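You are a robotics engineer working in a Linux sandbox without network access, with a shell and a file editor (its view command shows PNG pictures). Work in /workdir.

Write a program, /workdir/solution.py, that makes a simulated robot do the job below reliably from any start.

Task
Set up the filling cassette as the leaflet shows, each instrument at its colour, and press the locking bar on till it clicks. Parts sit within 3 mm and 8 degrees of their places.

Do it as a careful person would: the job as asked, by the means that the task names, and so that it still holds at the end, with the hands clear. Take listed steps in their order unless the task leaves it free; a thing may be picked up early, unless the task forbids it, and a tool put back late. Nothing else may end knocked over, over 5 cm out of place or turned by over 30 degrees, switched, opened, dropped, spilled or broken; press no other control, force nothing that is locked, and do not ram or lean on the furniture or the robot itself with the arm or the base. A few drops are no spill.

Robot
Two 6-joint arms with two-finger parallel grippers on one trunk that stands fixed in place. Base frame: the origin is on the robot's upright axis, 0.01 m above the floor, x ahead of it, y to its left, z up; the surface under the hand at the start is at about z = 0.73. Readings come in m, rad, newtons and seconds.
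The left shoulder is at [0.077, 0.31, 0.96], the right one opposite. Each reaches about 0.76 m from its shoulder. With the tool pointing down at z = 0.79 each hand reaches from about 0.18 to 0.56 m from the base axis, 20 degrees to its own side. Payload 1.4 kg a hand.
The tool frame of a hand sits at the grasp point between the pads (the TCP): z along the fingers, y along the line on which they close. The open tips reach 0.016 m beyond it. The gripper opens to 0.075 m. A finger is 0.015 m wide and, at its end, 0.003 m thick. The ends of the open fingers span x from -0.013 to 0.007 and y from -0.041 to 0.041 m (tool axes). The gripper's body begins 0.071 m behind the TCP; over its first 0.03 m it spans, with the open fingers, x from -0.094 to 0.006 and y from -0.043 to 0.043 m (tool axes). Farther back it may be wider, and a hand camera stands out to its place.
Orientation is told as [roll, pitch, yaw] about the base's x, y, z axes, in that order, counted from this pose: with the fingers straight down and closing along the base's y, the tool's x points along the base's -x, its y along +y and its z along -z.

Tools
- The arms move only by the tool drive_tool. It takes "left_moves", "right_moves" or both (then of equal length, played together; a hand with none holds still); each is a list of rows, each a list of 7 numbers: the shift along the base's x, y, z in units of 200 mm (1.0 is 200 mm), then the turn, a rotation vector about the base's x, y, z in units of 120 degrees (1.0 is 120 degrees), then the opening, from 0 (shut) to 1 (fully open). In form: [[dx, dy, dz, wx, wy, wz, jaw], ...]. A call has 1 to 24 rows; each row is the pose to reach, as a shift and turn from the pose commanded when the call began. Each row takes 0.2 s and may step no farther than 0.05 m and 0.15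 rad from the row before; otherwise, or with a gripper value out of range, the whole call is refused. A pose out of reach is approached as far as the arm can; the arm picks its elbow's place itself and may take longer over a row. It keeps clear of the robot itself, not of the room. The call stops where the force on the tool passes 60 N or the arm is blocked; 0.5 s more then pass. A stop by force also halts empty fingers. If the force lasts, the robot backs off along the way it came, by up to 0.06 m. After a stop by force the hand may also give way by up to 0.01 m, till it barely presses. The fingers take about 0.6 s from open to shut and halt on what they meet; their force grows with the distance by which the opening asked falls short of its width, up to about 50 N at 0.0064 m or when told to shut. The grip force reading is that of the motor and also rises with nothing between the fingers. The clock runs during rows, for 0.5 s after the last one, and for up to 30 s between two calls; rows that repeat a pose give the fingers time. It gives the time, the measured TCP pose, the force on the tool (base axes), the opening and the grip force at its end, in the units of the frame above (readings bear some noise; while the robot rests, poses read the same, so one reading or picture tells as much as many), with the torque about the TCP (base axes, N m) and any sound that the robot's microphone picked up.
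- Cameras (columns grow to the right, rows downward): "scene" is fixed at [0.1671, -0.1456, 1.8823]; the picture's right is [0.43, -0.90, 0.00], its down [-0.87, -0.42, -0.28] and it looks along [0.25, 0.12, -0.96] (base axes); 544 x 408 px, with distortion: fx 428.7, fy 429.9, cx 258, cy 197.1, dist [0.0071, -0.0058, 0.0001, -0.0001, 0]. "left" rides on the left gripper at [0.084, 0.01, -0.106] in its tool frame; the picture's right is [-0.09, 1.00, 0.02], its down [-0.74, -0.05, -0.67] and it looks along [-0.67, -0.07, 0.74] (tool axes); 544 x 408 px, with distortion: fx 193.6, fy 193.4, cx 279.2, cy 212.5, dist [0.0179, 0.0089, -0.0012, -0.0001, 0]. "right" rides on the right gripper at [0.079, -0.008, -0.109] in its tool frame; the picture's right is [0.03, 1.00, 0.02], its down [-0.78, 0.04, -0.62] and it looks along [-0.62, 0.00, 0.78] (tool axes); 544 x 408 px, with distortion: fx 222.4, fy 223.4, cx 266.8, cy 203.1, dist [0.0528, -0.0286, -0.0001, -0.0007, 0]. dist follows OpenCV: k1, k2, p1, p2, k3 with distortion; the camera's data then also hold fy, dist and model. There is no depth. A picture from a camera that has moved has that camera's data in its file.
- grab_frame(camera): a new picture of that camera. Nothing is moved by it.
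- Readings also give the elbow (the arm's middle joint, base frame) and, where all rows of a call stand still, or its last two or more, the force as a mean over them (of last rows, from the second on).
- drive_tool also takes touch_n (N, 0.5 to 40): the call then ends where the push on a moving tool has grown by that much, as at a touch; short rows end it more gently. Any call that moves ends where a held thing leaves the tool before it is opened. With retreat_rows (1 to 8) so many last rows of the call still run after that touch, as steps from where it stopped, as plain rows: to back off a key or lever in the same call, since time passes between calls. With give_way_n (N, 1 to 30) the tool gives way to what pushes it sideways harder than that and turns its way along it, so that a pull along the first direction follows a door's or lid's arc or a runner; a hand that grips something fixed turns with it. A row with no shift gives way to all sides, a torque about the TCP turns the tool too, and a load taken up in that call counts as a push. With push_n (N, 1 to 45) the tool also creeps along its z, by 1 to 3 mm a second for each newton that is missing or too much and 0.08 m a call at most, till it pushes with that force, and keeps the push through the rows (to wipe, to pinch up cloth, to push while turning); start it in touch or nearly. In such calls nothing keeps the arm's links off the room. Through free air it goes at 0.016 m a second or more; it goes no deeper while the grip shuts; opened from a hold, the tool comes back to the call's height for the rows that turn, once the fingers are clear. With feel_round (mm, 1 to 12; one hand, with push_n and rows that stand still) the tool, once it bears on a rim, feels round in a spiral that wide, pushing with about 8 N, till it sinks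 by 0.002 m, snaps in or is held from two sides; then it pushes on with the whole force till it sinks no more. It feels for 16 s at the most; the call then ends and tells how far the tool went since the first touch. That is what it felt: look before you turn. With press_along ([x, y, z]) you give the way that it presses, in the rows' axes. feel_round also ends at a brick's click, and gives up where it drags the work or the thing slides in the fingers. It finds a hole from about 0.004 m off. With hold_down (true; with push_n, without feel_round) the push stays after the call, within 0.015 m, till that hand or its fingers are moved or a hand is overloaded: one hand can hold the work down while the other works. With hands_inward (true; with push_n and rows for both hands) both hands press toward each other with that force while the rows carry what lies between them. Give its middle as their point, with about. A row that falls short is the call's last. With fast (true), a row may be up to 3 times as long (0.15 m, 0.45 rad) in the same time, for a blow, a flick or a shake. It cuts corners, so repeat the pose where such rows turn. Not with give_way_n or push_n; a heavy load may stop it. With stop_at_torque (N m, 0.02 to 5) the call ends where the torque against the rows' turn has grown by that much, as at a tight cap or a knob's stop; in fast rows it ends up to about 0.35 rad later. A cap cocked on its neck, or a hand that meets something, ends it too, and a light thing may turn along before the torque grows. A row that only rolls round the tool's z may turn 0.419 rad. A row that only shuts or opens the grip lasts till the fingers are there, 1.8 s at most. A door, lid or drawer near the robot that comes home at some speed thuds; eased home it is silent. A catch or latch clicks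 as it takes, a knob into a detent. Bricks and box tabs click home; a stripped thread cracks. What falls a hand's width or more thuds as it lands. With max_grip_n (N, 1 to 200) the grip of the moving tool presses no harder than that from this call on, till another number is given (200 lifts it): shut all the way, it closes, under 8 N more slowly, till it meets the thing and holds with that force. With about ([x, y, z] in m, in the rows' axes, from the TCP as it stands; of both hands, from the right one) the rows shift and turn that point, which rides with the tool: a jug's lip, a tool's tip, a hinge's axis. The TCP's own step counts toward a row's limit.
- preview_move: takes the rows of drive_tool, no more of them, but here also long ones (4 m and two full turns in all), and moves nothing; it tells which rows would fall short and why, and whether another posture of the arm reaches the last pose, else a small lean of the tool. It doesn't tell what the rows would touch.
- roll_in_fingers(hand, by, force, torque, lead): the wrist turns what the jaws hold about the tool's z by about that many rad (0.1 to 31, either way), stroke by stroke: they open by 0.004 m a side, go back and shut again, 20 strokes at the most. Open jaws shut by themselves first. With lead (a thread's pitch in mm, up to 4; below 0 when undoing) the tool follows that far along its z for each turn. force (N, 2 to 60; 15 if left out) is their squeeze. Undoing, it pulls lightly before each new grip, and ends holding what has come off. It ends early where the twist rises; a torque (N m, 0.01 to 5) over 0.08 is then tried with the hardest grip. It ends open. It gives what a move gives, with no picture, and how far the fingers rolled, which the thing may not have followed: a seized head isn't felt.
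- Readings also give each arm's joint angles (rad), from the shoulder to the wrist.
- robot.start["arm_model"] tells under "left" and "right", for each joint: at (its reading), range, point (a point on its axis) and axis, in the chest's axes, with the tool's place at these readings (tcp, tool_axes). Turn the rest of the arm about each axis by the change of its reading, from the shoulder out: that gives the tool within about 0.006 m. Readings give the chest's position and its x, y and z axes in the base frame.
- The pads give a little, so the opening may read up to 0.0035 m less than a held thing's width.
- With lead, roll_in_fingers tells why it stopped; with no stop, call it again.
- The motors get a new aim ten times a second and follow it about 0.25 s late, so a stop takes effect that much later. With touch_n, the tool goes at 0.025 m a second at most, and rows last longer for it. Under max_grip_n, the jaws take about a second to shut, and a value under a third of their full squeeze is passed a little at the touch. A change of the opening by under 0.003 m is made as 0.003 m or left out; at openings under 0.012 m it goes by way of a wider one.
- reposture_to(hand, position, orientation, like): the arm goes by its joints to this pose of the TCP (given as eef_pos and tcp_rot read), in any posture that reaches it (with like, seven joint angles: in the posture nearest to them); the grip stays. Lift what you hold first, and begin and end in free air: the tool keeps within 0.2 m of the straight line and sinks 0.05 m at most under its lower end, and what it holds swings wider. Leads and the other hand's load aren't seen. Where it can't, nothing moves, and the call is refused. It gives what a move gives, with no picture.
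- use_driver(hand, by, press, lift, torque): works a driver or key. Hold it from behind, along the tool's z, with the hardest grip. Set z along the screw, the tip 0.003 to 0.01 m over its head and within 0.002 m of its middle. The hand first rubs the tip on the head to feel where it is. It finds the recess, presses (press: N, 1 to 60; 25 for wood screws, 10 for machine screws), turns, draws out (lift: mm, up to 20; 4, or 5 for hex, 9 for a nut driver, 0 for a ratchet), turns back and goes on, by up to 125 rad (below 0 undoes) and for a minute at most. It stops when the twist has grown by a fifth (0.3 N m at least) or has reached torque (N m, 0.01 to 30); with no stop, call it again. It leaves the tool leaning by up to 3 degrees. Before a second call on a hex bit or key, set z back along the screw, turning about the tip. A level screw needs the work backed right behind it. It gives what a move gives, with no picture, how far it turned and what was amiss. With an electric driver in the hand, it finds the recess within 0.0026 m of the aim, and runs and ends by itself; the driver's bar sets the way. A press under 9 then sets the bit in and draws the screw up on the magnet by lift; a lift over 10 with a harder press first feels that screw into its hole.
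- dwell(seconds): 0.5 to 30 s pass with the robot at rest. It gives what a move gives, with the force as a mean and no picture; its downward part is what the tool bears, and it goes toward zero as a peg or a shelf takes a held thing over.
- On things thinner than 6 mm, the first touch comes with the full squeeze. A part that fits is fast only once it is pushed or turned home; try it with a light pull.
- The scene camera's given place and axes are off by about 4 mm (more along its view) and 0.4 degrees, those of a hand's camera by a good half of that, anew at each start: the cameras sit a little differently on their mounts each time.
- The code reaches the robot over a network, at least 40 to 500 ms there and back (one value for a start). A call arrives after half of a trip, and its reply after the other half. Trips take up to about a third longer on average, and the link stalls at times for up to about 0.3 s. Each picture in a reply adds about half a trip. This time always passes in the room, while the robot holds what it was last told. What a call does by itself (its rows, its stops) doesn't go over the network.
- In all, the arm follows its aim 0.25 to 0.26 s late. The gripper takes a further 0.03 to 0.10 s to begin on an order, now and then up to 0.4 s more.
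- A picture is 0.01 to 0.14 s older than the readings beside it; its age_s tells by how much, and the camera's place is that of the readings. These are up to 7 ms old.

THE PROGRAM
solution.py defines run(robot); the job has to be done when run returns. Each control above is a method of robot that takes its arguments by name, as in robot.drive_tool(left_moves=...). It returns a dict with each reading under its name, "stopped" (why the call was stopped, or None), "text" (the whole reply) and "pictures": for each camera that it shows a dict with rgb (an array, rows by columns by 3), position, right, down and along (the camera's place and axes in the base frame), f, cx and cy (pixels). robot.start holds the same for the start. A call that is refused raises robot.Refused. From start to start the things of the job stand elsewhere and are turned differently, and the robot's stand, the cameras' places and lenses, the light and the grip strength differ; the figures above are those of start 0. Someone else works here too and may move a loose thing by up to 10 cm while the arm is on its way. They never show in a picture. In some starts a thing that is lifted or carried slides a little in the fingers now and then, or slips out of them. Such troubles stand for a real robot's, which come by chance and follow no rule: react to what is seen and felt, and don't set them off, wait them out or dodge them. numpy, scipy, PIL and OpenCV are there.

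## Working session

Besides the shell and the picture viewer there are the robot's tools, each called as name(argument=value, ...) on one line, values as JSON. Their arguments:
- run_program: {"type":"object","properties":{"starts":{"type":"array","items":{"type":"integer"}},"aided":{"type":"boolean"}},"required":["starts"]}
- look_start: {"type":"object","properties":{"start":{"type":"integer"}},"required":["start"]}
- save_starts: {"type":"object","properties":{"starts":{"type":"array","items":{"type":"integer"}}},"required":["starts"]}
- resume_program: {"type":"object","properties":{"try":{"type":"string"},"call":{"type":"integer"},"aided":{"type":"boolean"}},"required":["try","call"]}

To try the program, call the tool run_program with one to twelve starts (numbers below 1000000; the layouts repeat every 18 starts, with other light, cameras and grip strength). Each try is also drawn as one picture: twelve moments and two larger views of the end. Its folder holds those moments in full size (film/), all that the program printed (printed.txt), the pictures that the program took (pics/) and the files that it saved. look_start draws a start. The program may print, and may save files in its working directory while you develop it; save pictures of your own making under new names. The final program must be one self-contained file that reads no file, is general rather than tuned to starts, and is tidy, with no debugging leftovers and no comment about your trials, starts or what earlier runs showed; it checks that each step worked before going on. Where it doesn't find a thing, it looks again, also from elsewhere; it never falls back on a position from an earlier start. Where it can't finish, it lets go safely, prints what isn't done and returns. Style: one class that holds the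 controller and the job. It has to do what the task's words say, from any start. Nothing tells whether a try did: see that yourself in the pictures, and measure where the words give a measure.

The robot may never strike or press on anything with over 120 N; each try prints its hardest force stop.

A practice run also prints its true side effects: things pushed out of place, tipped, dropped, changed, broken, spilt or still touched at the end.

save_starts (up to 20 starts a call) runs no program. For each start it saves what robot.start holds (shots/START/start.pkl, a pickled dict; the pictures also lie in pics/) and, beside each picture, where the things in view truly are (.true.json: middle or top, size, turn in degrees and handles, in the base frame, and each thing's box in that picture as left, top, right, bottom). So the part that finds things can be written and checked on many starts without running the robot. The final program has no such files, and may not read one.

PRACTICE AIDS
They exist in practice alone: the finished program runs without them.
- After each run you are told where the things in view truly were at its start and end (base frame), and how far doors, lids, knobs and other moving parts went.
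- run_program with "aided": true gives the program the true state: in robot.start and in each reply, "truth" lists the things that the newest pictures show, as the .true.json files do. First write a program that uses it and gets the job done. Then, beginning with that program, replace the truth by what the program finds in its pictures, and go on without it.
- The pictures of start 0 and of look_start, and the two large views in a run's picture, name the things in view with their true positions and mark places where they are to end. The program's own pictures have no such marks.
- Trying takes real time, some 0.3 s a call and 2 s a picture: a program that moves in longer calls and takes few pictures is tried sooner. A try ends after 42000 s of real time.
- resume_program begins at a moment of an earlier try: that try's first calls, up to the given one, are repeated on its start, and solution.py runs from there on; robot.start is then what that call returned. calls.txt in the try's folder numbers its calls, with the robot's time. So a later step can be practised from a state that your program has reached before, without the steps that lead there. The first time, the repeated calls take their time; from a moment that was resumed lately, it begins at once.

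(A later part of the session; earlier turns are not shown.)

run_program(starts=[94,95,96,97,98,99,500008,500009,500010,500011,500012,500013])

```text
start 94: the program ran to its end; ended at 800 s after 475 calls; force stops 0; side effects: none; picture: runs/043_start94/film.png
truly, at the start (base frame, m): filling cassette middle [0.505, -0.052, 0.76], turned -94.0 degrees; silicone rail middle [0.497, -0.378, 0.759], turned 106.0 degrees; silicone rail middle [0.534, -0.392, 0.759], turned -76.0 degrees; red mirror middle [0.51, 0.2, 0.763], turned -98.0 degrees; orange explorer middle [0.522, 0.283, 0.763], turned -98.0 degrees; yellow pocket probe middle [0.503, 0.145, 0.763], turned -98.0 degrees; green excavator middle [0.529, 0.338, 0.763], turned -98.0 degrees; blue plugger middle [0.518, 0.255, 0.763], turned -98.0 degrees; purple burnisher middle [0.514, 0.227, 0.763], turned 82.0 degrees; white liner applicator middle [0.525, 0.31, 0.763], turned -98.0 degrees; black composite paddle middle [0.506, 0.173, 0.763], turned 82.0 degrees; red bur stand middle [0.589, -0.282, 0.768], turned 37.0 degrees; liner cup middle [0.612, -0.35, 0.763], turned -16.0 degrees; pellet holder middle [0.661, -0.398, 0.766], turned -108.0 degrees; locking bar middle [0.574, -0.369, 0.759], turned 109.0 degrees; cream fittings tray middle [0.563, -0.367, 0.749], turned -73.0 degrees
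truly, at the end (base frame, m): filling cassette middle [0.505, -0.052, 0.76], turned -94.0 degrees; silicone rail middle [0.469, -0.026, 0.759], turned 86.0 degrees; silicone rail middle [0.545, -0.031, 0.759], turned -94.0 degrees; red mirror middle [0.513, 0.059, 0.763], turned -94.0 degrees; orange explorer middle [0.51, 0.034, 0.763], turned -94.0 degrees; yellow pocket probe middle [0.51, 0.009, 0.763], turned -94.0 degrees; green excavator middle [0.507, -0.016, 0.763], turned -94.0 degrees; blue plugger middle [0.507, -0.041, 0.763], turned -94.0 degrees; purple burnisher middle [0.504, -0.066, 0.763], turned 86.0 degrees; white liner applicator middle [0.503, -0.092, 0.763], turned -94.0 degrees; black composite paddle middle [0.5, -0.116, 0.763], turned 86.0 degrees; red bur stand middle [0.551, -0.168, 0.767], turned 86.0 degrees; liner cup middle [0.495, -0.164, 0.763], turned 41.0 degrees; pellet holder middle [0.44, -0.161, 0.766], turned -50.0 degrees; locking bar middle [0.507, -0.029, 0.779], turned 86.0 degrees; cream fittings tray middle [0.563, -0.367, 0.749], turned -73.0 degrees
The cassette is set up, and the locking bar has clicked.

start 95: the program ran to its end; ended at 764 s after 452 calls; force stops 0; side effects: none; picture: runs/043_start95/film.png
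truly, at the start (base frame, m): filling cassette middle [0.414, 0.006, 0.761], turned -87.0 degrees; silicone rail middle [0.347, -0.31, 0.759], turned 95.0 degrees; silicone rail middle [0.394, -0.318, 0.759], turned -80.0 degrees; red mirror middle [0.45, 0.264, 0.765], turned -89.0 degrees; orange explorer middle [0.448, 0.354, 0.765], turned -89.0 degrees; yellow pocket probe middle [0.452, 0.204, 0.765], turned -89.0 degrees; green excavator middle [0.447, 0.413, 0.765], turned -89.0 degrees; blue plugger middle [0.451, 0.234, 0.765], turned -89.0 degrees; purple burnisher middle [0.449, 0.324, 0.765], turned -89.0 degrees; white liner applicator middle [0.448, 0.383, 0.765], turned -89.0 degrees; black composite paddle middle [0.45, 0.293, 0.765], turned -89.0 degrees; red bur stand middle [0.513, -0.244, 0.769], turned -58.0 degrees; liner cup middle [0.516, -0.322, 0.763], turned 93.0 degrees; pellet holder middle [0.534, -0.367, 0.767], turned 61.0 degrees; locking bar middle [0.465, -0.305, 0.757], turned 92.0 degrees; cream fittings tray middle [0.445, -0.309, 0.748], turned -84.0 degrees
truly, at the end (base frame, m): filling cassette middle [0.414, 0.006, 0.761], turned -87.0 degrees; silicone rail middle [0.371, 0.029, 0.759], turned 93.0 degrees; silicone rail middle [0.454, 0.033, 0.759], turned -87.0 degrees; red mirror middle [0.408, 0.125, 0.764], turned -87.0 degrees; orange explorer middle [0.409, 0.099, 0.764], turned -87.0 degrees; yellow pocket probe middle [0.411, 0.072, 0.764], turned -87.0 degrees; green excavator middle [0.412, 0.044, 0.764], turned -87.0 degrees; blue plugger middle [0.414, 0.018, 0.764], turned -87.0 degrees; purple burnisher middle [0.413, -0.009, 0.764], turned -87.0 degrees; white liner applicator middle [0.416,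 -0.037, 0.764], turned -87.0 degrees; black composite paddle middle [0.416, -0.063, 0.764], turned -87.0 degrees; red bur stand middle [0.476, -0.112, 0.769], turned 93.0 degrees; liner cup middle [0.417, -0.115, 0.764], turned 155.0 degrees; pellet holder middle [0.357, -0.118, 0.767], turned 123.0 degrees; locking bar middle [0.412, 0.031, 0.781], turned 93.0 degrees; cream fittings tray middle [0.445, -0.309, 0.748], turned -84.0 degrees
The cassette is set up, and the locking bar has clicked.

start 96: the program ran to its end; ended at 760 s after 465 calls; force stops 0; side effects: none; picture: runs/043_start96/film.png
truly, at the start (base frame, m): filling cassette middle [0.527, -0.026, 0.761], turned -83.0 degrees; silicone rail middle [0.463, -0.393, 0.759], turned 100.0 degrees; silicone rail middle [0.494, -0.381, 0.759], turned 98.0 degrees; red mirror middle [0.499, 0.244, 0.764], turned -92.0 degrees; orange explorer middle [0.504, 0.335, 0.764], turned -92.0 degrees; yellow pocket probe middle [0.498, 0.184, 0.764], turned -92.0 degrees; green excavator middle [0.506, 0.395, 0.764], turned -92.0 degrees; blue plugger middle [0.503, 0.305, 0.764], turned -92.0 degrees; purple burnisher middle [0.505, 0.364, 0.764], turned 88.0 degrees; white liner applicator middle [0.499, 0.214, 0.764], turned 88.0 degrees; black composite paddle middle [0.501, 0.274, 0.764], turned -92.0 degrees; red bur stand middle [0.582, -0.289, 0.768], turned 151.0 degrees; liner cup middle [0.591, -0.36, 0.763], turned -59.0 degrees; pellet holder middle [0.616, -0.434, 0.767], turned 88.0 degrees; locking bar middle [0.54, -0.352, 0.759], turned 103.0 degrees; cream fittings tray middle [0.525, -0.366, 0.748], turned -73.0 degrees
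truly, at the end (base frame, m): filling cassette middle [0.528, -0.026, 0.761], turned -84.0 degrees; silicone rail middle [0.484, -0.005, 0.759], turned 96.0 degrees; silicone rail middle [0.567, 0.004, 0.759], turned 96.0 degrees; red mirror middle [0.514, 0.094, 0.764], turned -83.0 degrees; orange explorer middle [0.518, 0.067, 0.764], turned -83.0 degrees; yellow pocket probe middle [0.522, 0.04, 0.764], turned -83.0 degrees; green excavator middle [0.524, 0.013, 0.764], turned -83.0 degrees; blue plugger middle [0.526, -0.014, 0.764], turned -83.0 degrees; purple burnisher middle [0.529, -0.041, 0.764], turned 97.0 degrees; white liner applicator middle [0.533, -0.067, 0.764], turned 97.0 degrees; black composite paddle middle [0.537, -0.094, 0.764], turned -83.0 degrees; red bur stand middle [0.599, -0.14, 0.768], turned 96.0 degrees; liner cup middle [0.539, -0.146, 0.763], turned 5.0 degrees; pellet holder middle [0.48, -0.153, 0.767], turned 154.0 degrees; locking bar middle [0.526, -0.001, 0.78], turned 96.0 degrees; cream fittings tray middle [0.525, -0.366, 0.748], turned -73.0 degrees
The cassette is set up, and the locking bar has clicked.

start 97: the program ran to its end; ended at 672 s after 404 calls; force stops 0; side effects: none; picture: runs/043_start97/film.png
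truly, at the start (base frame, m): filling cassette middle [0.358, 0.003, 0.761], turned -87.0 degrees; silicone rail middle [0.311, -0.283, 0.759], turned 91.0 degrees; silicone rail middle [0.355, -0.279, 0.759], turned 87.0 degrees; red mirror middle [0.393, 0.281, 0.764], turned -85.0 degrees; orange explorer middle [0.396, 0.253, 0.764], turned -85.0 degrees; yellow pocket probe middle [0.398, 0.225, 0.764], turned -85.0 degrees; green excavator middle [0.381, 0.421, 0.764], turned -85.0 degrees; blue plugger middle [0.388, 0.338, 0.764], turned -85.0 degrees; purple burnisher middle [0.386, 0.366, 0.764], turned -85.0 degrees; white liner applicator middle [0.383, 0.393, 0.764], turned -85.0 degrees; black composite paddle middle [0.391, 0.309, 0.764], turned -85.0 degrees; red bur stand middle [0.456, -0.222, 0.768], turned 116.0 degrees; liner cup middle [0.442, -0.269, 0.763], turned 9.0 degrees; pellet holder middle [0.446, -0.388, 0.767], turned -39.0 degrees; locking bar middle [0.382, -0.286, 0.759], turned -94.0 degrees; grey drying tray middle [0.389, 0.323, 0.757], turned -85.0 degrees
truly, at the end (base frame, m): filling cassette middle [0.358, 0.003, 0.761], turned -87.0 degrees; silicone rail middle [0.396, 0.028, 0.76], turned 93.0 degrees; silicone rail middle [0.318, 0.024, 0.76], turned 93.0 degrees; red mirror middle [0.352, 0.115, 0.764], turned -87.0 degrees; orange explorer middle [0.354, 0.089, 0.764], turned -87.0 degrees; yellow pocket probe middle [0.355, 0.064, 0.764], turned -87.0 degrees; green excavator middle [0.356, 0.039, 0.764], turned -87.0 degrees; blue plugger middle [0.357, 0.013, 0.764], turned -87.0 degrees; purple burnisher middle [0.358, -0.012, 0.764], turned -87.0 degrees; white liner applicator middle [0.36, -0.038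, 0.764], turned -87.0 degrees; black composite paddle middle [0.361, -0.062, 0.764], turned -87.0 degrees; red bur stand middle [0.417, -0.109, 0.768], turned -87.0 degrees; liner cup middle [0.361, -0.112, 0.764], turned 70.0 degrees; pellet holder middle [0.305, -0.114, 0.767], turned 38.0 degrees; locking bar middle [0.357, 0.026, 0.78], turned -87.0 degrees; cream fittings tray middle [0.385, -0.3, 0.749], turned -91.0 degrees
The cassette is set up, and the locking bar has clicked.

start 98: the program ran to its end; ended at 921 s after 491 calls; force stops 0; side effects: none; picture: runs/043_start98/film.png
truly, at the start (base frame, m): filling cassette middle [0.441, -0.083, 0.749], turned -84.0 degrees; silicone rail middle [0.374, -0.419, 0.747], turned -94.0 degrees; silicone rail middle [0.437, -0.398, 0.747], turned 82.0 degrees; red mirror middle [0.397, 0.192, 0.753], turned -79.0 degrees; orange explorer middle [0.38, 0.281, 0.753], turned -79.0 degrees; yellow pocket probe middle [0.41, 0.131, 0.753], turned -79.0 degrees; green excavator middle [0.368, 0.342, 0.753], turned -79.0 degrees; blue plugger middle [0.386, 0.251, 0.753], turned -79.0 degrees; purple burnisher middle [0.404, 0.162, 0.753], turned -79.0 degrees; white liner applicator middle [0.374, 0.311, 0.753], turned -79.0 degrees; black composite paddle middle [0.392, 0.221, 0.753], turned -79.0 degrees; red bur stand middle [0.53, -0.35, 0.757], turned 116.0 degrees; liner cup middle [0.519, -0.409, 0.751], turned -52.0 degrees; pellet holder middle [0.531, -0.476, 0.755], turned -56.0 degrees; locking bar middle [0.471, -0.411, 0.747], turned 84.0 degrees; grey drying tray middle [0.389, 0.236, 0.744], turned -79.0 degrees
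truly, at the end (base frame, m): filling cassette middle [0.441, -0.083, 0.749], turned -84.0 degrees; silicone rail middle [0.396, -0.062, 0.748], turned -84.0 degrees; silicone rail middle [0.48, -0.053, 0.748], turned 96.0 degrees; red mirror middle [0.427, 0.037, 0.753], turned -84.0 degrees; orange explorer middle [0.429, 0.01, 0.753], turned -84.0 degrees; yellow pocket probe middle [0.434, -0.017, 0.753], turned -84.0 degrees; green excavator middle [0.435, -0.045, 0.753], turned -84.0 degrees; blue plugger middle [0.438, -0.071, 0.753], turned -84.0 degrees; purple burnisher middle [0.441, -0.098, 0.753], turned -84.0 degrees; white liner applicator middle [0.445, -0.126, 0.753], turned -84.0 degrees; black composite paddle middle [0.449, -0.153, 0.753], turned -84.0 degrees; red bur stand middle [0.512, -0.199, 0.757], turned -84.0 degrees; liner cup middle [0.451, -0.206, 0.752], turned 28.0 degrees; pellet holder middle [0.392, -0.212, 0.756], turned 8.0 degrees; locking bar middle [0.438, -0.058, 0.769], turned 96.0 degrees; cream fittings tray middle [0.454, -0.409, 0.736], turned -96.0 degrees
The cassette is set up, and the locking bar has clicked.

start 99: the program ran to its end; ended at 993 s after 559 calls; force stops 0; side effects: none; picture: runs/043_start99/film.png
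truly, at the start (base frame, m): filling cassette middle [0.494, -0.132, 0.753], turned -95.0 degrees; silicone rail middle [0.435, -0.427, 0.752], turned 90.0 degrees; silicone rail middle [0.49, -0.421, 0.752], turned 87.0 degrees; red mirror middle [0.498, 0.126, 0.756], turned -87.0 degrees; orange explorer middle [0.492, 0.266, 0.756], turned -87.0 degrees; yellow pocket probe middle [0.502, 0.07, 0.756], turned -87.0 degrees; green excavator middle [0.495, 0.21, 0.756], turned -87.0 degrees; blue plugger middle [0.496, 0.182, 0.756], turned -87.0 degrees; purple burnisher middle [0.5, 0.098, 0.756], turned -87.0 degrees; white liner applicator middle [0.493, 0.237, 0.756], turned -87.0 degrees; black composite paddle middle [0.498, 0.153, 0.756], turned -87.0 degrees; red bur stand middle [0.594, -0.361, 0.761], turned 99.0 degrees; liner cup middle [0.596, -0.449, 0.756], turned 13.0 degrees; pellet holder middle [0.57, -0.399, 0.759], turned 164.0 degrees; locking bar middle [0.523, -0.413, 0.752], turned -95.0 degrees; grey drying tray middle [0.497, 0.167, 0.749], turned -87.0 degrees
truly, at the end (base frame, m): filling cassette middle [0.494, -0.133, 0.753], turned -95.0 degrees; silicone rail middle [0.458, -0.106, 0.752], turned 85.0 degrees; silicone rail middle [0.535, -0.113, 0.752], turned 85.0 degrees; red mirror middle [0.503, -0.022, 0.756], turned -96.0 degrees; orange explorer middle [0.502, -0.047, 0.756], turned -96.0 degrees; yellow pocket probe middle [0.498, -0.072, 0.756], turned -96.0 degrees; green excavator middle [0.496, -0.097, 0.756], turned -96.0 degrees; blue plugger middle [0.494, -0.122, 0.756], turned -96.0 degrees; purple burnisher middle [0.492, -0.147, 0.756], turned -95.0 degrees; white liner applicator middle [0.491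, -0.172, 0.756], turned -96.0 degrees; black composite paddle middle [0.487, -0.197, 0.756], turned -95.0 degrees; red bur stand middle [0.536, -0.25, 0.76], turned -95.0 degrees; liner cup middle [0.481, -0.245, 0.755], turned 97.0 degrees; pellet holder middle [0.425, -0.24, 0.759], turned -126.0 degrees; locking bar middle [0.496, -0.11, 0.772], turned -95.0 degrees; cream fittings tray middle [0.516, -0.423, 0.742], turned -93.0 degrees
The cassette is set up, and the locking bar has clicked.

start 500008: the program ran to its end; ended at 789 s after 440 calls; force stops 0; side effects: none; picture: runs/043_start500008/film.png
truly, at the start (base frame, m): filling cassette middle [0.505, -0.053, 0.76], turned -94.0 degrees; silicone rail middle [0.497, -0.378, 0.759], turned 106.0 degrees; silicone rail middle [0.534, -0.392, 0.759], turned -76.0 degrees; red mirror middle [0.51, 0.2, 0.763], turned -98.0 degrees; orange explorer middle [0.522, 0.283, 0.763], turned -98.0 degrees; yellow pocket probe middle [0.503, 0.145, 0.763], turned -98.0 degrees; green excavator middle [0.529, 0.337, 0.763], turned -98.0 degrees; blue plugger middle [0.518, 0.255, 0.763], turned -98.0 degrees; purple burnisher middle [0.514, 0.227, 0.763], turned 82.0 degrees; white liner applicator middle [0.526, 0.31, 0.763], turned -98.0 degrees; black composite paddle middle [0.507, 0.172, 0.763], turned 82.0 degrees; red bur stand middle [0.589, -0.282, 0.768], turned 37.0 degrees; liner cup middle [0.612, -0.35, 0.763], turned -16.0 degrees; pellet holder middle [0.66, -0.398, 0.766], turned -108.0 degrees; locking bar middle [0.574, -0.369, 0.759], turned 109.0 degrees; grey drying tray middle [0.516, 0.241, 0.756], turned -98.0 degrees
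truly, at the end (base frame, m): filling cassette middle [0.505, -0.053, 0.76], turned -94.0 degrees; silicone rail middle [0.469, -0.027, 0.759], turned 86.0 degrees; silicone rail middle [0.545, -0.032, 0.759], turned -94.0 degrees; red mirror middle [0.512, 0.058, 0.763], turned -94.0 degrees; orange explorer middle [0.51, 0.034, 0.763], turned -94.0 degrees; yellow pocket probe middle [0.51, 0.009, 0.763], turned -94.0 degrees; green excavator middle [0.506, -0.017, 0.763], turned -94.0 degrees; blue plugger middle [0.505, -0.042, 0.763], turned -94.0 degrees; purple burnisher middle [0.504, -0.067, 0.763], turned 86.0 degrees; white liner applicator middle [0.503, -0.092, 0.763], turned -94.0 degrees; black composite paddle middle [0.501, -0.116, 0.763], turned 86.0 degrees; red bur stand middle [0.551, -0.168, 0.767], turned 86.0 degrees; liner cup middle [0.496, -0.165, 0.763], turned 58.0 degrees; pellet holder middle [0.44, -0.161, 0.766], turned -51.0 degrees; locking bar middle [0.507, -0.03, 0.779], turned 86.0 degrees; cream fittings tray middle [0.563, -0.367, 0.749], turned -73.0 degrees
The cassette is set up, and the locking bar has clicked.

start 500009: the program ran to its end; ended at 720 s after 420 calls; force stops 0; side effects: none; picture: runs/043_start500009/film.png
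truly, at the start (base frame, m): filling cassette middle [0.414, 0.006, 0.761], turned -87.0 degrees; silicone rail middle [0.347, -0.31, 0.759], turned 95.0 degrees; silicone rail middle [0.394, -0.318, 0.759], turned -80.0 degrees; red mirror middle [0.45, 0.264, 0.765], turned -89.0 degrees; orange explorer middle [0.448, 0.354, 0.765], turned -89.0 degrees; yellow pocket probe middle [0.452, 0.204, 0.765], turned -89.0 degrees; green excavator middle [0.447, 0.413, 0.765], turned -89.0 degrees; blue plugger middle [0.451, 0.234, 0.765], turned -89.0 degrees; purple burnisher middle [0.449, 0.324, 0.765], turned -89.0 degrees; white liner applicator middle [0.448, 0.383, 0.765], turned -89.0 degrees; black composite paddle middle [0.45, 0.293, 0.765], turned -89.0 degrees; red bur stand middle [0.513, -0.244, 0.769], turned -58.0 degrees; liner cup middle [0.516, -0.322, 0.763], turned 93.0 degrees; pellet holder middle [0.534, -0.367, 0.767], turned 61.0 degrees; locking bar middle [0.465, -0.305, 0.757], turned 92.0 degrees; grey drying tray middle [0.449, 0.308, 0.756], turned -89.0 degrees
truly, at the end (base frame, m): filling cassette middle [0.414, 0.006, 0.761], turned -87.0 degrees; silicone rail middle [0.454, 0.033, 0.759], turned 93.0 degrees; silicone rail middle [0.371, 0.029, 0.759], turned -87.0 degrees; red mirror middle [0.408, 0.125, 0.764], turned -87.0 degrees; orange explorer middle [0.41, 0.098, 0.764], turned -87.0 degrees; yellow pocket probe middle [0.411, 0.071, 0.764], turned -87.0 degrees; green excavator middle [0.412, 0.044, 0.764], turned -87.0 degrees; blue plugger middle [0.414, 0.018, 0.764], turned -87.0 degrees; purple burnisher middle [0.414, -0.009, 0.764], turned -87.0 degrees; white liner applicator middle [0.417, -0.037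, 0.764], turned -87.0 degrees; black composite paddle middle [0.417, -0.063, 0.764], turned -87.0 degrees; red bur stand middle [0.477, -0.112, 0.769], turned 93.0 degrees; liner cup middle [0.417, -0.114, 0.764], turned 153.0 degrees; pellet holder middle [0.358, -0.118, 0.767], turned 137.0 degrees; locking bar middle [0.413, 0.03, 0.781], turned 93.0 degrees; cream fittings tray middle [0.445, -0.309, 0.748], turned -84.0 degrees
The cassette is set up, and the locking bar has clicked.

start 500010: the program ran to its end; ended at 1747 s after 1269 calls; force stops 0; side effects: none; picture: runs/043_start500010/film.png
truly, at the start (base frame, m): filling cassette middle [0.527, -0.026, 0.761], turned -83.0 degrees; silicone rail middle [0.463, -0.393, 0.759], turned 100.0 degrees; silicone rail middle [0.494, -0.381, 0.759], turned 98.0 degrees; red mirror middle [0.499, 0.244, 0.764], turned -92.0 degrees; orange explorer middle [0.504, 0.335, 0.764], turned -92.0 degrees; yellow pocket probe middle [0.498, 0.184, 0.764], turned -92.0 degrees; green excavator middle [0.506, 0.395, 0.764], turned -92.0 degrees; blue plugger middle [0.503, 0.305, 0.764], turned -92.0 degrees; purple burnisher middle [0.505, 0.364, 0.764], turned 88.0 degrees; white liner applicator middle [0.499, 0.214, 0.764], turned 88.0 degrees; black composite paddle middle [0.501, 0.274, 0.764], turned -92.0 degrees; red bur stand middle [0.582, -0.289, 0.768], turned 151.0 degrees; liner cup middle [0.591, -0.36, 0.763], turned -59.0 degrees; pellet holder middle [0.616, -0.434, 0.767], turned 88.0 degrees; locking bar middle [0.54, -0.352, 0.759], turned 103.0 degrees; cream fittings tray middle [0.525, -0.366, 0.748], turned -73.0 degrees
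truly, at the end (base frame, m): filling cassette middle [0.528, -0.026, 0.761], turned -84.0 degrees; silicone rail middle [0.566, 0.003, 0.759], turned 97.0 degrees; silicone rail middle [0.483, -0.006, 0.759], turned 96.0 degrees; red mirror middle [0.512, 0.093, 0.764], turned -84.0 degrees; orange explorer middle [0.518, 0.066, 0.764], turned -84.0 degrees; yellow pocket probe middle [0.52, 0.039, 0.764], turned -84.0 degrees; green excavator middle [0.523, 0.013, 0.764], turned -84.0 degrees; blue plugger middle [0.526, -0.014, 0.764], turned -84.0 degrees; purple burnisher middle [0.528, -0.042, 0.764], turned 96.0 degrees; white liner applicator middle [0.532, -0.068, 0.764], turned 96.0 degrees; black composite paddle middle [0.534, -0.095, 0.764], turned -84.0 degrees; red bur stand middle [0.599, -0.141, 0.768], turned 96.0 degrees; liner cup middle [0.539, -0.147, 0.763], turned 7.0 degrees; pellet holder middle [0.479, -0.154, 0.767], turned 154.0 degrees; locking bar middle [0.54, -0.352, 0.759], turned 103.0 degrees; cream fittings tray middle [0.525, -0.366, 0.748], turned -73.0 degrees
Stopped: the bur stand does not come to sit in its place. Not done: bur stand, locking bar.

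start 500011: the program ran to its end; ended at 766 s after 398 calls; force stops 0; side effects: none; picture: runs/043_start500011/film.png
truly, at the start (base frame, m): filling cassette middle [0.358, 0.003, 0.761], turned -87.0 degrees; silicone rail middle [0.311, -0.283, 0.759], turned 91.0 degrees; silicone rail middle [0.355, -0.279, 0.759], turned 87.0 degrees; red mirror middle [0.393, 0.281, 0.764], turned -85.0 degrees; orange explorer middle [0.396, 0.253, 0.764], turned -85.0 degrees; yellow pocket probe middle [0.398, 0.225, 0.764], turned -85.0 degrees; green excavator middle [0.381, 0.421, 0.764], turned -85.0 degrees; blue plugger middle [0.388, 0.338, 0.764], turned -85.0 degrees; purple burnisher middle [0.386, 0.366, 0.764], turned -85.0 degrees; white liner applicator middle [0.383, 0.393, 0.764], turned -85.0 degrees; black composite paddle middle [0.391, 0.309, 0.764], turned -85.0 degrees; red bur stand middle [0.456, -0.222, 0.768], turned 116.0 degrees; liner cup middle [0.442, -0.269, 0.763], turned 9.0 degrees; pellet holder middle [0.446, -0.388, 0.767], turned -39.0 degrees; locking bar middle [0.382, -0.286, 0.759], turned -94.0 degrees; cream fittings tray middle [0.385, -0.3, 0.749], turned -91.0 degrees
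truly, at the end (base frame, m): filling cassette middle [0.358, 0.003, 0.761], turned -87.0 degrees; silicone rail middle [0.317, 0.024, 0.76], turned 93.0 degrees; silicone rail middle [0.396, 0.028, 0.76], turned 93.0 degrees; red mirror middle [0.35, 0.115, 0.764], turned -87.0 degrees; orange explorer middle [0.354, 0.09, 0.764], turned -87.0 degrees; yellow pocket probe middle [0.354, 0.064, 0.764], turned -87.0 degrees; green excavator middle [0.356, 0.038, 0.764], turned -87.0 degrees; blue plugger middle [0.356, 0.013, 0.764], turned -87.0 degrees; purple burnisher middle [0.358, -0.012, 0.764], turned -87.0 degrees; white liner applicator middle [0.36, -0.038, 0.764], turned -87.0 degrees; black composite paddle middle [0.361, -0.062, 0.764], turned -87.0 degrees; red bur stand middle [0.418, -0.108, 0.768], turned -87.0 degrees; liner cup middle [0.361, -0.111, 0.764], turned 69.0 degrees; pellet holder middle [0.305, -0.115, 0.767], turned 37.0 degrees; locking bar middle [0.357, 0.026, 0.78], turned -87.0 degrees; cream fittings tray middle [0.385, -0.3, 0.749], turned -91.0 degrees
The cassette is set up, and the locking bar has clicked.

start 500012: the program ran to its end; ended at 685 s after 427 calls; force stops 0; side effects: none; picture: runs/043_start500012/film.png
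truly, at the start (base frame, m): filling cassette middle [0.441, -0.083, 0.749], turned -84.0 degrees; silicone rail middle [0.374, -0.419, 0.747], turned -94.0 degrees; silicone rail middle [0.437, -0.398, 0.747], turned 82.0 degrees; red mirror middle [0.397, 0.192, 0.753], turned -79.0 degrees; orange explorer middle [0.38, 0.281, 0.753], turned -79.0 degrees; yellow pocket probe middle [0.41, 0.131, 0.753], turned -79.0 degrees; green excavator middle [0.368, 0.342, 0.753], turned -79.0 degrees; blue plugger middle [0.386, 0.251, 0.753], turned -79.0 degrees; purple burnisher middle [0.404, 0.162, 0.753], turned -79.0 degrees; white liner applicator middle [0.374, 0.311, 0.753], turned -79.0 degrees; black composite paddle middle [0.392, 0.221, 0.753], turned -79.0 degrees; red bur stand middle [0.53, -0.35, 0.757], turned 116.0 degrees; liner cup middle [0.519, -0.409, 0.751], turned -52.0 degrees; pellet holder middle [0.531, -0.476, 0.755], turned -56.0 degrees; locking bar middle [0.471, -0.411, 0.747], turned 84.0 degrees; grey drying tray middle [0.389, 0.236, 0.744], turned -79.0 degrees
truly, at the end (base frame, m): filling cassette middle [0.441, -0.083, 0.749], turned -84.0 degrees; silicone rail middle [0.396, -0.062, 0.748], turned -84.0 degrees; silicone rail middle [0.48, -0.053, 0.748], turned 96.0 degrees; red mirror middle [0.427, 0.038, 0.753], turned -84.0 degrees; orange explorer middle [0.431, 0.01, 0.753], turned -84.0 degrees; yellow pocket probe middle [0.433, -0.017, 0.753], turned -84.0 degrees; green excavator middle [0.436, -0.043, 0.753], turned -84.0 degrees; blue plugger middle [0.439, -0.071, 0.753], turned -84.0 degrees; purple burnisher middle [0.442, -0.098, 0.753], turned -84.0 degrees; white liner applicator middle [0.446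, -0.126, 0.753], turned -84.0 degrees; black composite paddle middle [0.448, -0.152, 0.753], turned -84.0 degrees; red bur stand middle [0.512, -0.199, 0.757], turned -83.0 degrees; liner cup middle [0.451, -0.206, 0.752], turned 28.0 degrees; pellet holder middle [0.391, -0.212, 0.756], turned 10.0 degrees; locking bar middle [0.438, -0.058, 0.769], turned 96.0 degrees; cream fittings tray middle [0.454, -0.409, 0.736], turned -96.0 degrees
The cassette is set up, and the locking bar has clicked.

start 500013: the program ran to its end; ended at 904 s after 486 calls; force stops 0; side effects: none; picture: runs/043_start500013/film.png
truly, at the start (base frame, m): filling cassette middle [0.494, -0.132, 0.753], turned -95.0 degrees; silicone rail middle [0.435, -0.427, 0.752], turned 90.0 degrees; silicone rail middle [0.49, -0.421, 0.752], turned 87.0 degrees; red mirror middle [0.498, 0.126, 0.756], turned -87.0 degrees; orange explorer middle [0.492, 0.266, 0.756], turned -87.0 degrees; yellow pocket probe middle [0.502, 0.07, 0.756], turned -87.0 degrees; green excavator middle [0.495, 0.21, 0.756], turned -87.0 degrees; blue plugger middle [0.496, 0.182, 0.756], turned -87.0 degrees; purple burnisher middle [0.5, 0.098, 0.756], turned -87.0 degrees; white liner applicator middle [0.493, 0.237, 0.756], turned -87.0 degrees; black composite paddle middle [0.498, 0.153, 0.756], turned -87.0 degrees; red bur stand middle [0.594, -0.361, 0.761], turned 99.0 degrees; liner cup middle [0.596, -0.449, 0.756], turned 13.0 degrees; pellet holder middle [0.57, -0.399, 0.759], turned 164.0 degrees; locking bar middle [0.523, -0.413, 0.752], turned -95.0 degrees; cream fittings tray middle [0.516, -0.423, 0.742], turned -93.0 degrees
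truly, at the end (base frame, m): filling cassette middle [0.494, -0.132, 0.753], turned -95.0 degrees; silicone rail middle [0.535, -0.112, 0.752], turned 85.0 degrees; silicone rail middle [0.458, -0.105, 0.752], turned 85.0 degrees; red mirror middle [0.505, -0.021, 0.756], turned -95.0 degrees; orange explorer middle [0.502, -0.046, 0.756], turned -95.0 degrees; yellow pocket probe middle [0.5, -0.071, 0.756], turned -95.0 degrees; green excavator middle [0.497, -0.097, 0.756], turned -95.0 degrees; blue plugger middle [0.494, -0.122, 0.756], turned -95.0 degrees; purple burnisher middle [0.492, -0.146, 0.756], turned -95.0 degrees; white liner applicator middle [0.492, -0.172, 0.756], turned -95.0 degrees; black composite paddle middle [0.489, -0.196, 0.756], turned -96.0 degrees; red bur stand middle [0.537, -0.25, 0.76], turned -95.0 degrees; liner cup middle [0.481, -0.244, 0.755], turned 78.0 degrees; pellet holder middle [0.426, -0.24, 0.759], turned -127.0 degrees; locking bar middle [0.496, -0.109, 0.772], turned -95.0 degrees; cream fittings tray middle [0.517, -0.423, 0.742], turned -93.0 degrees
The cassette is set up, and the locking bar has clicked.
```

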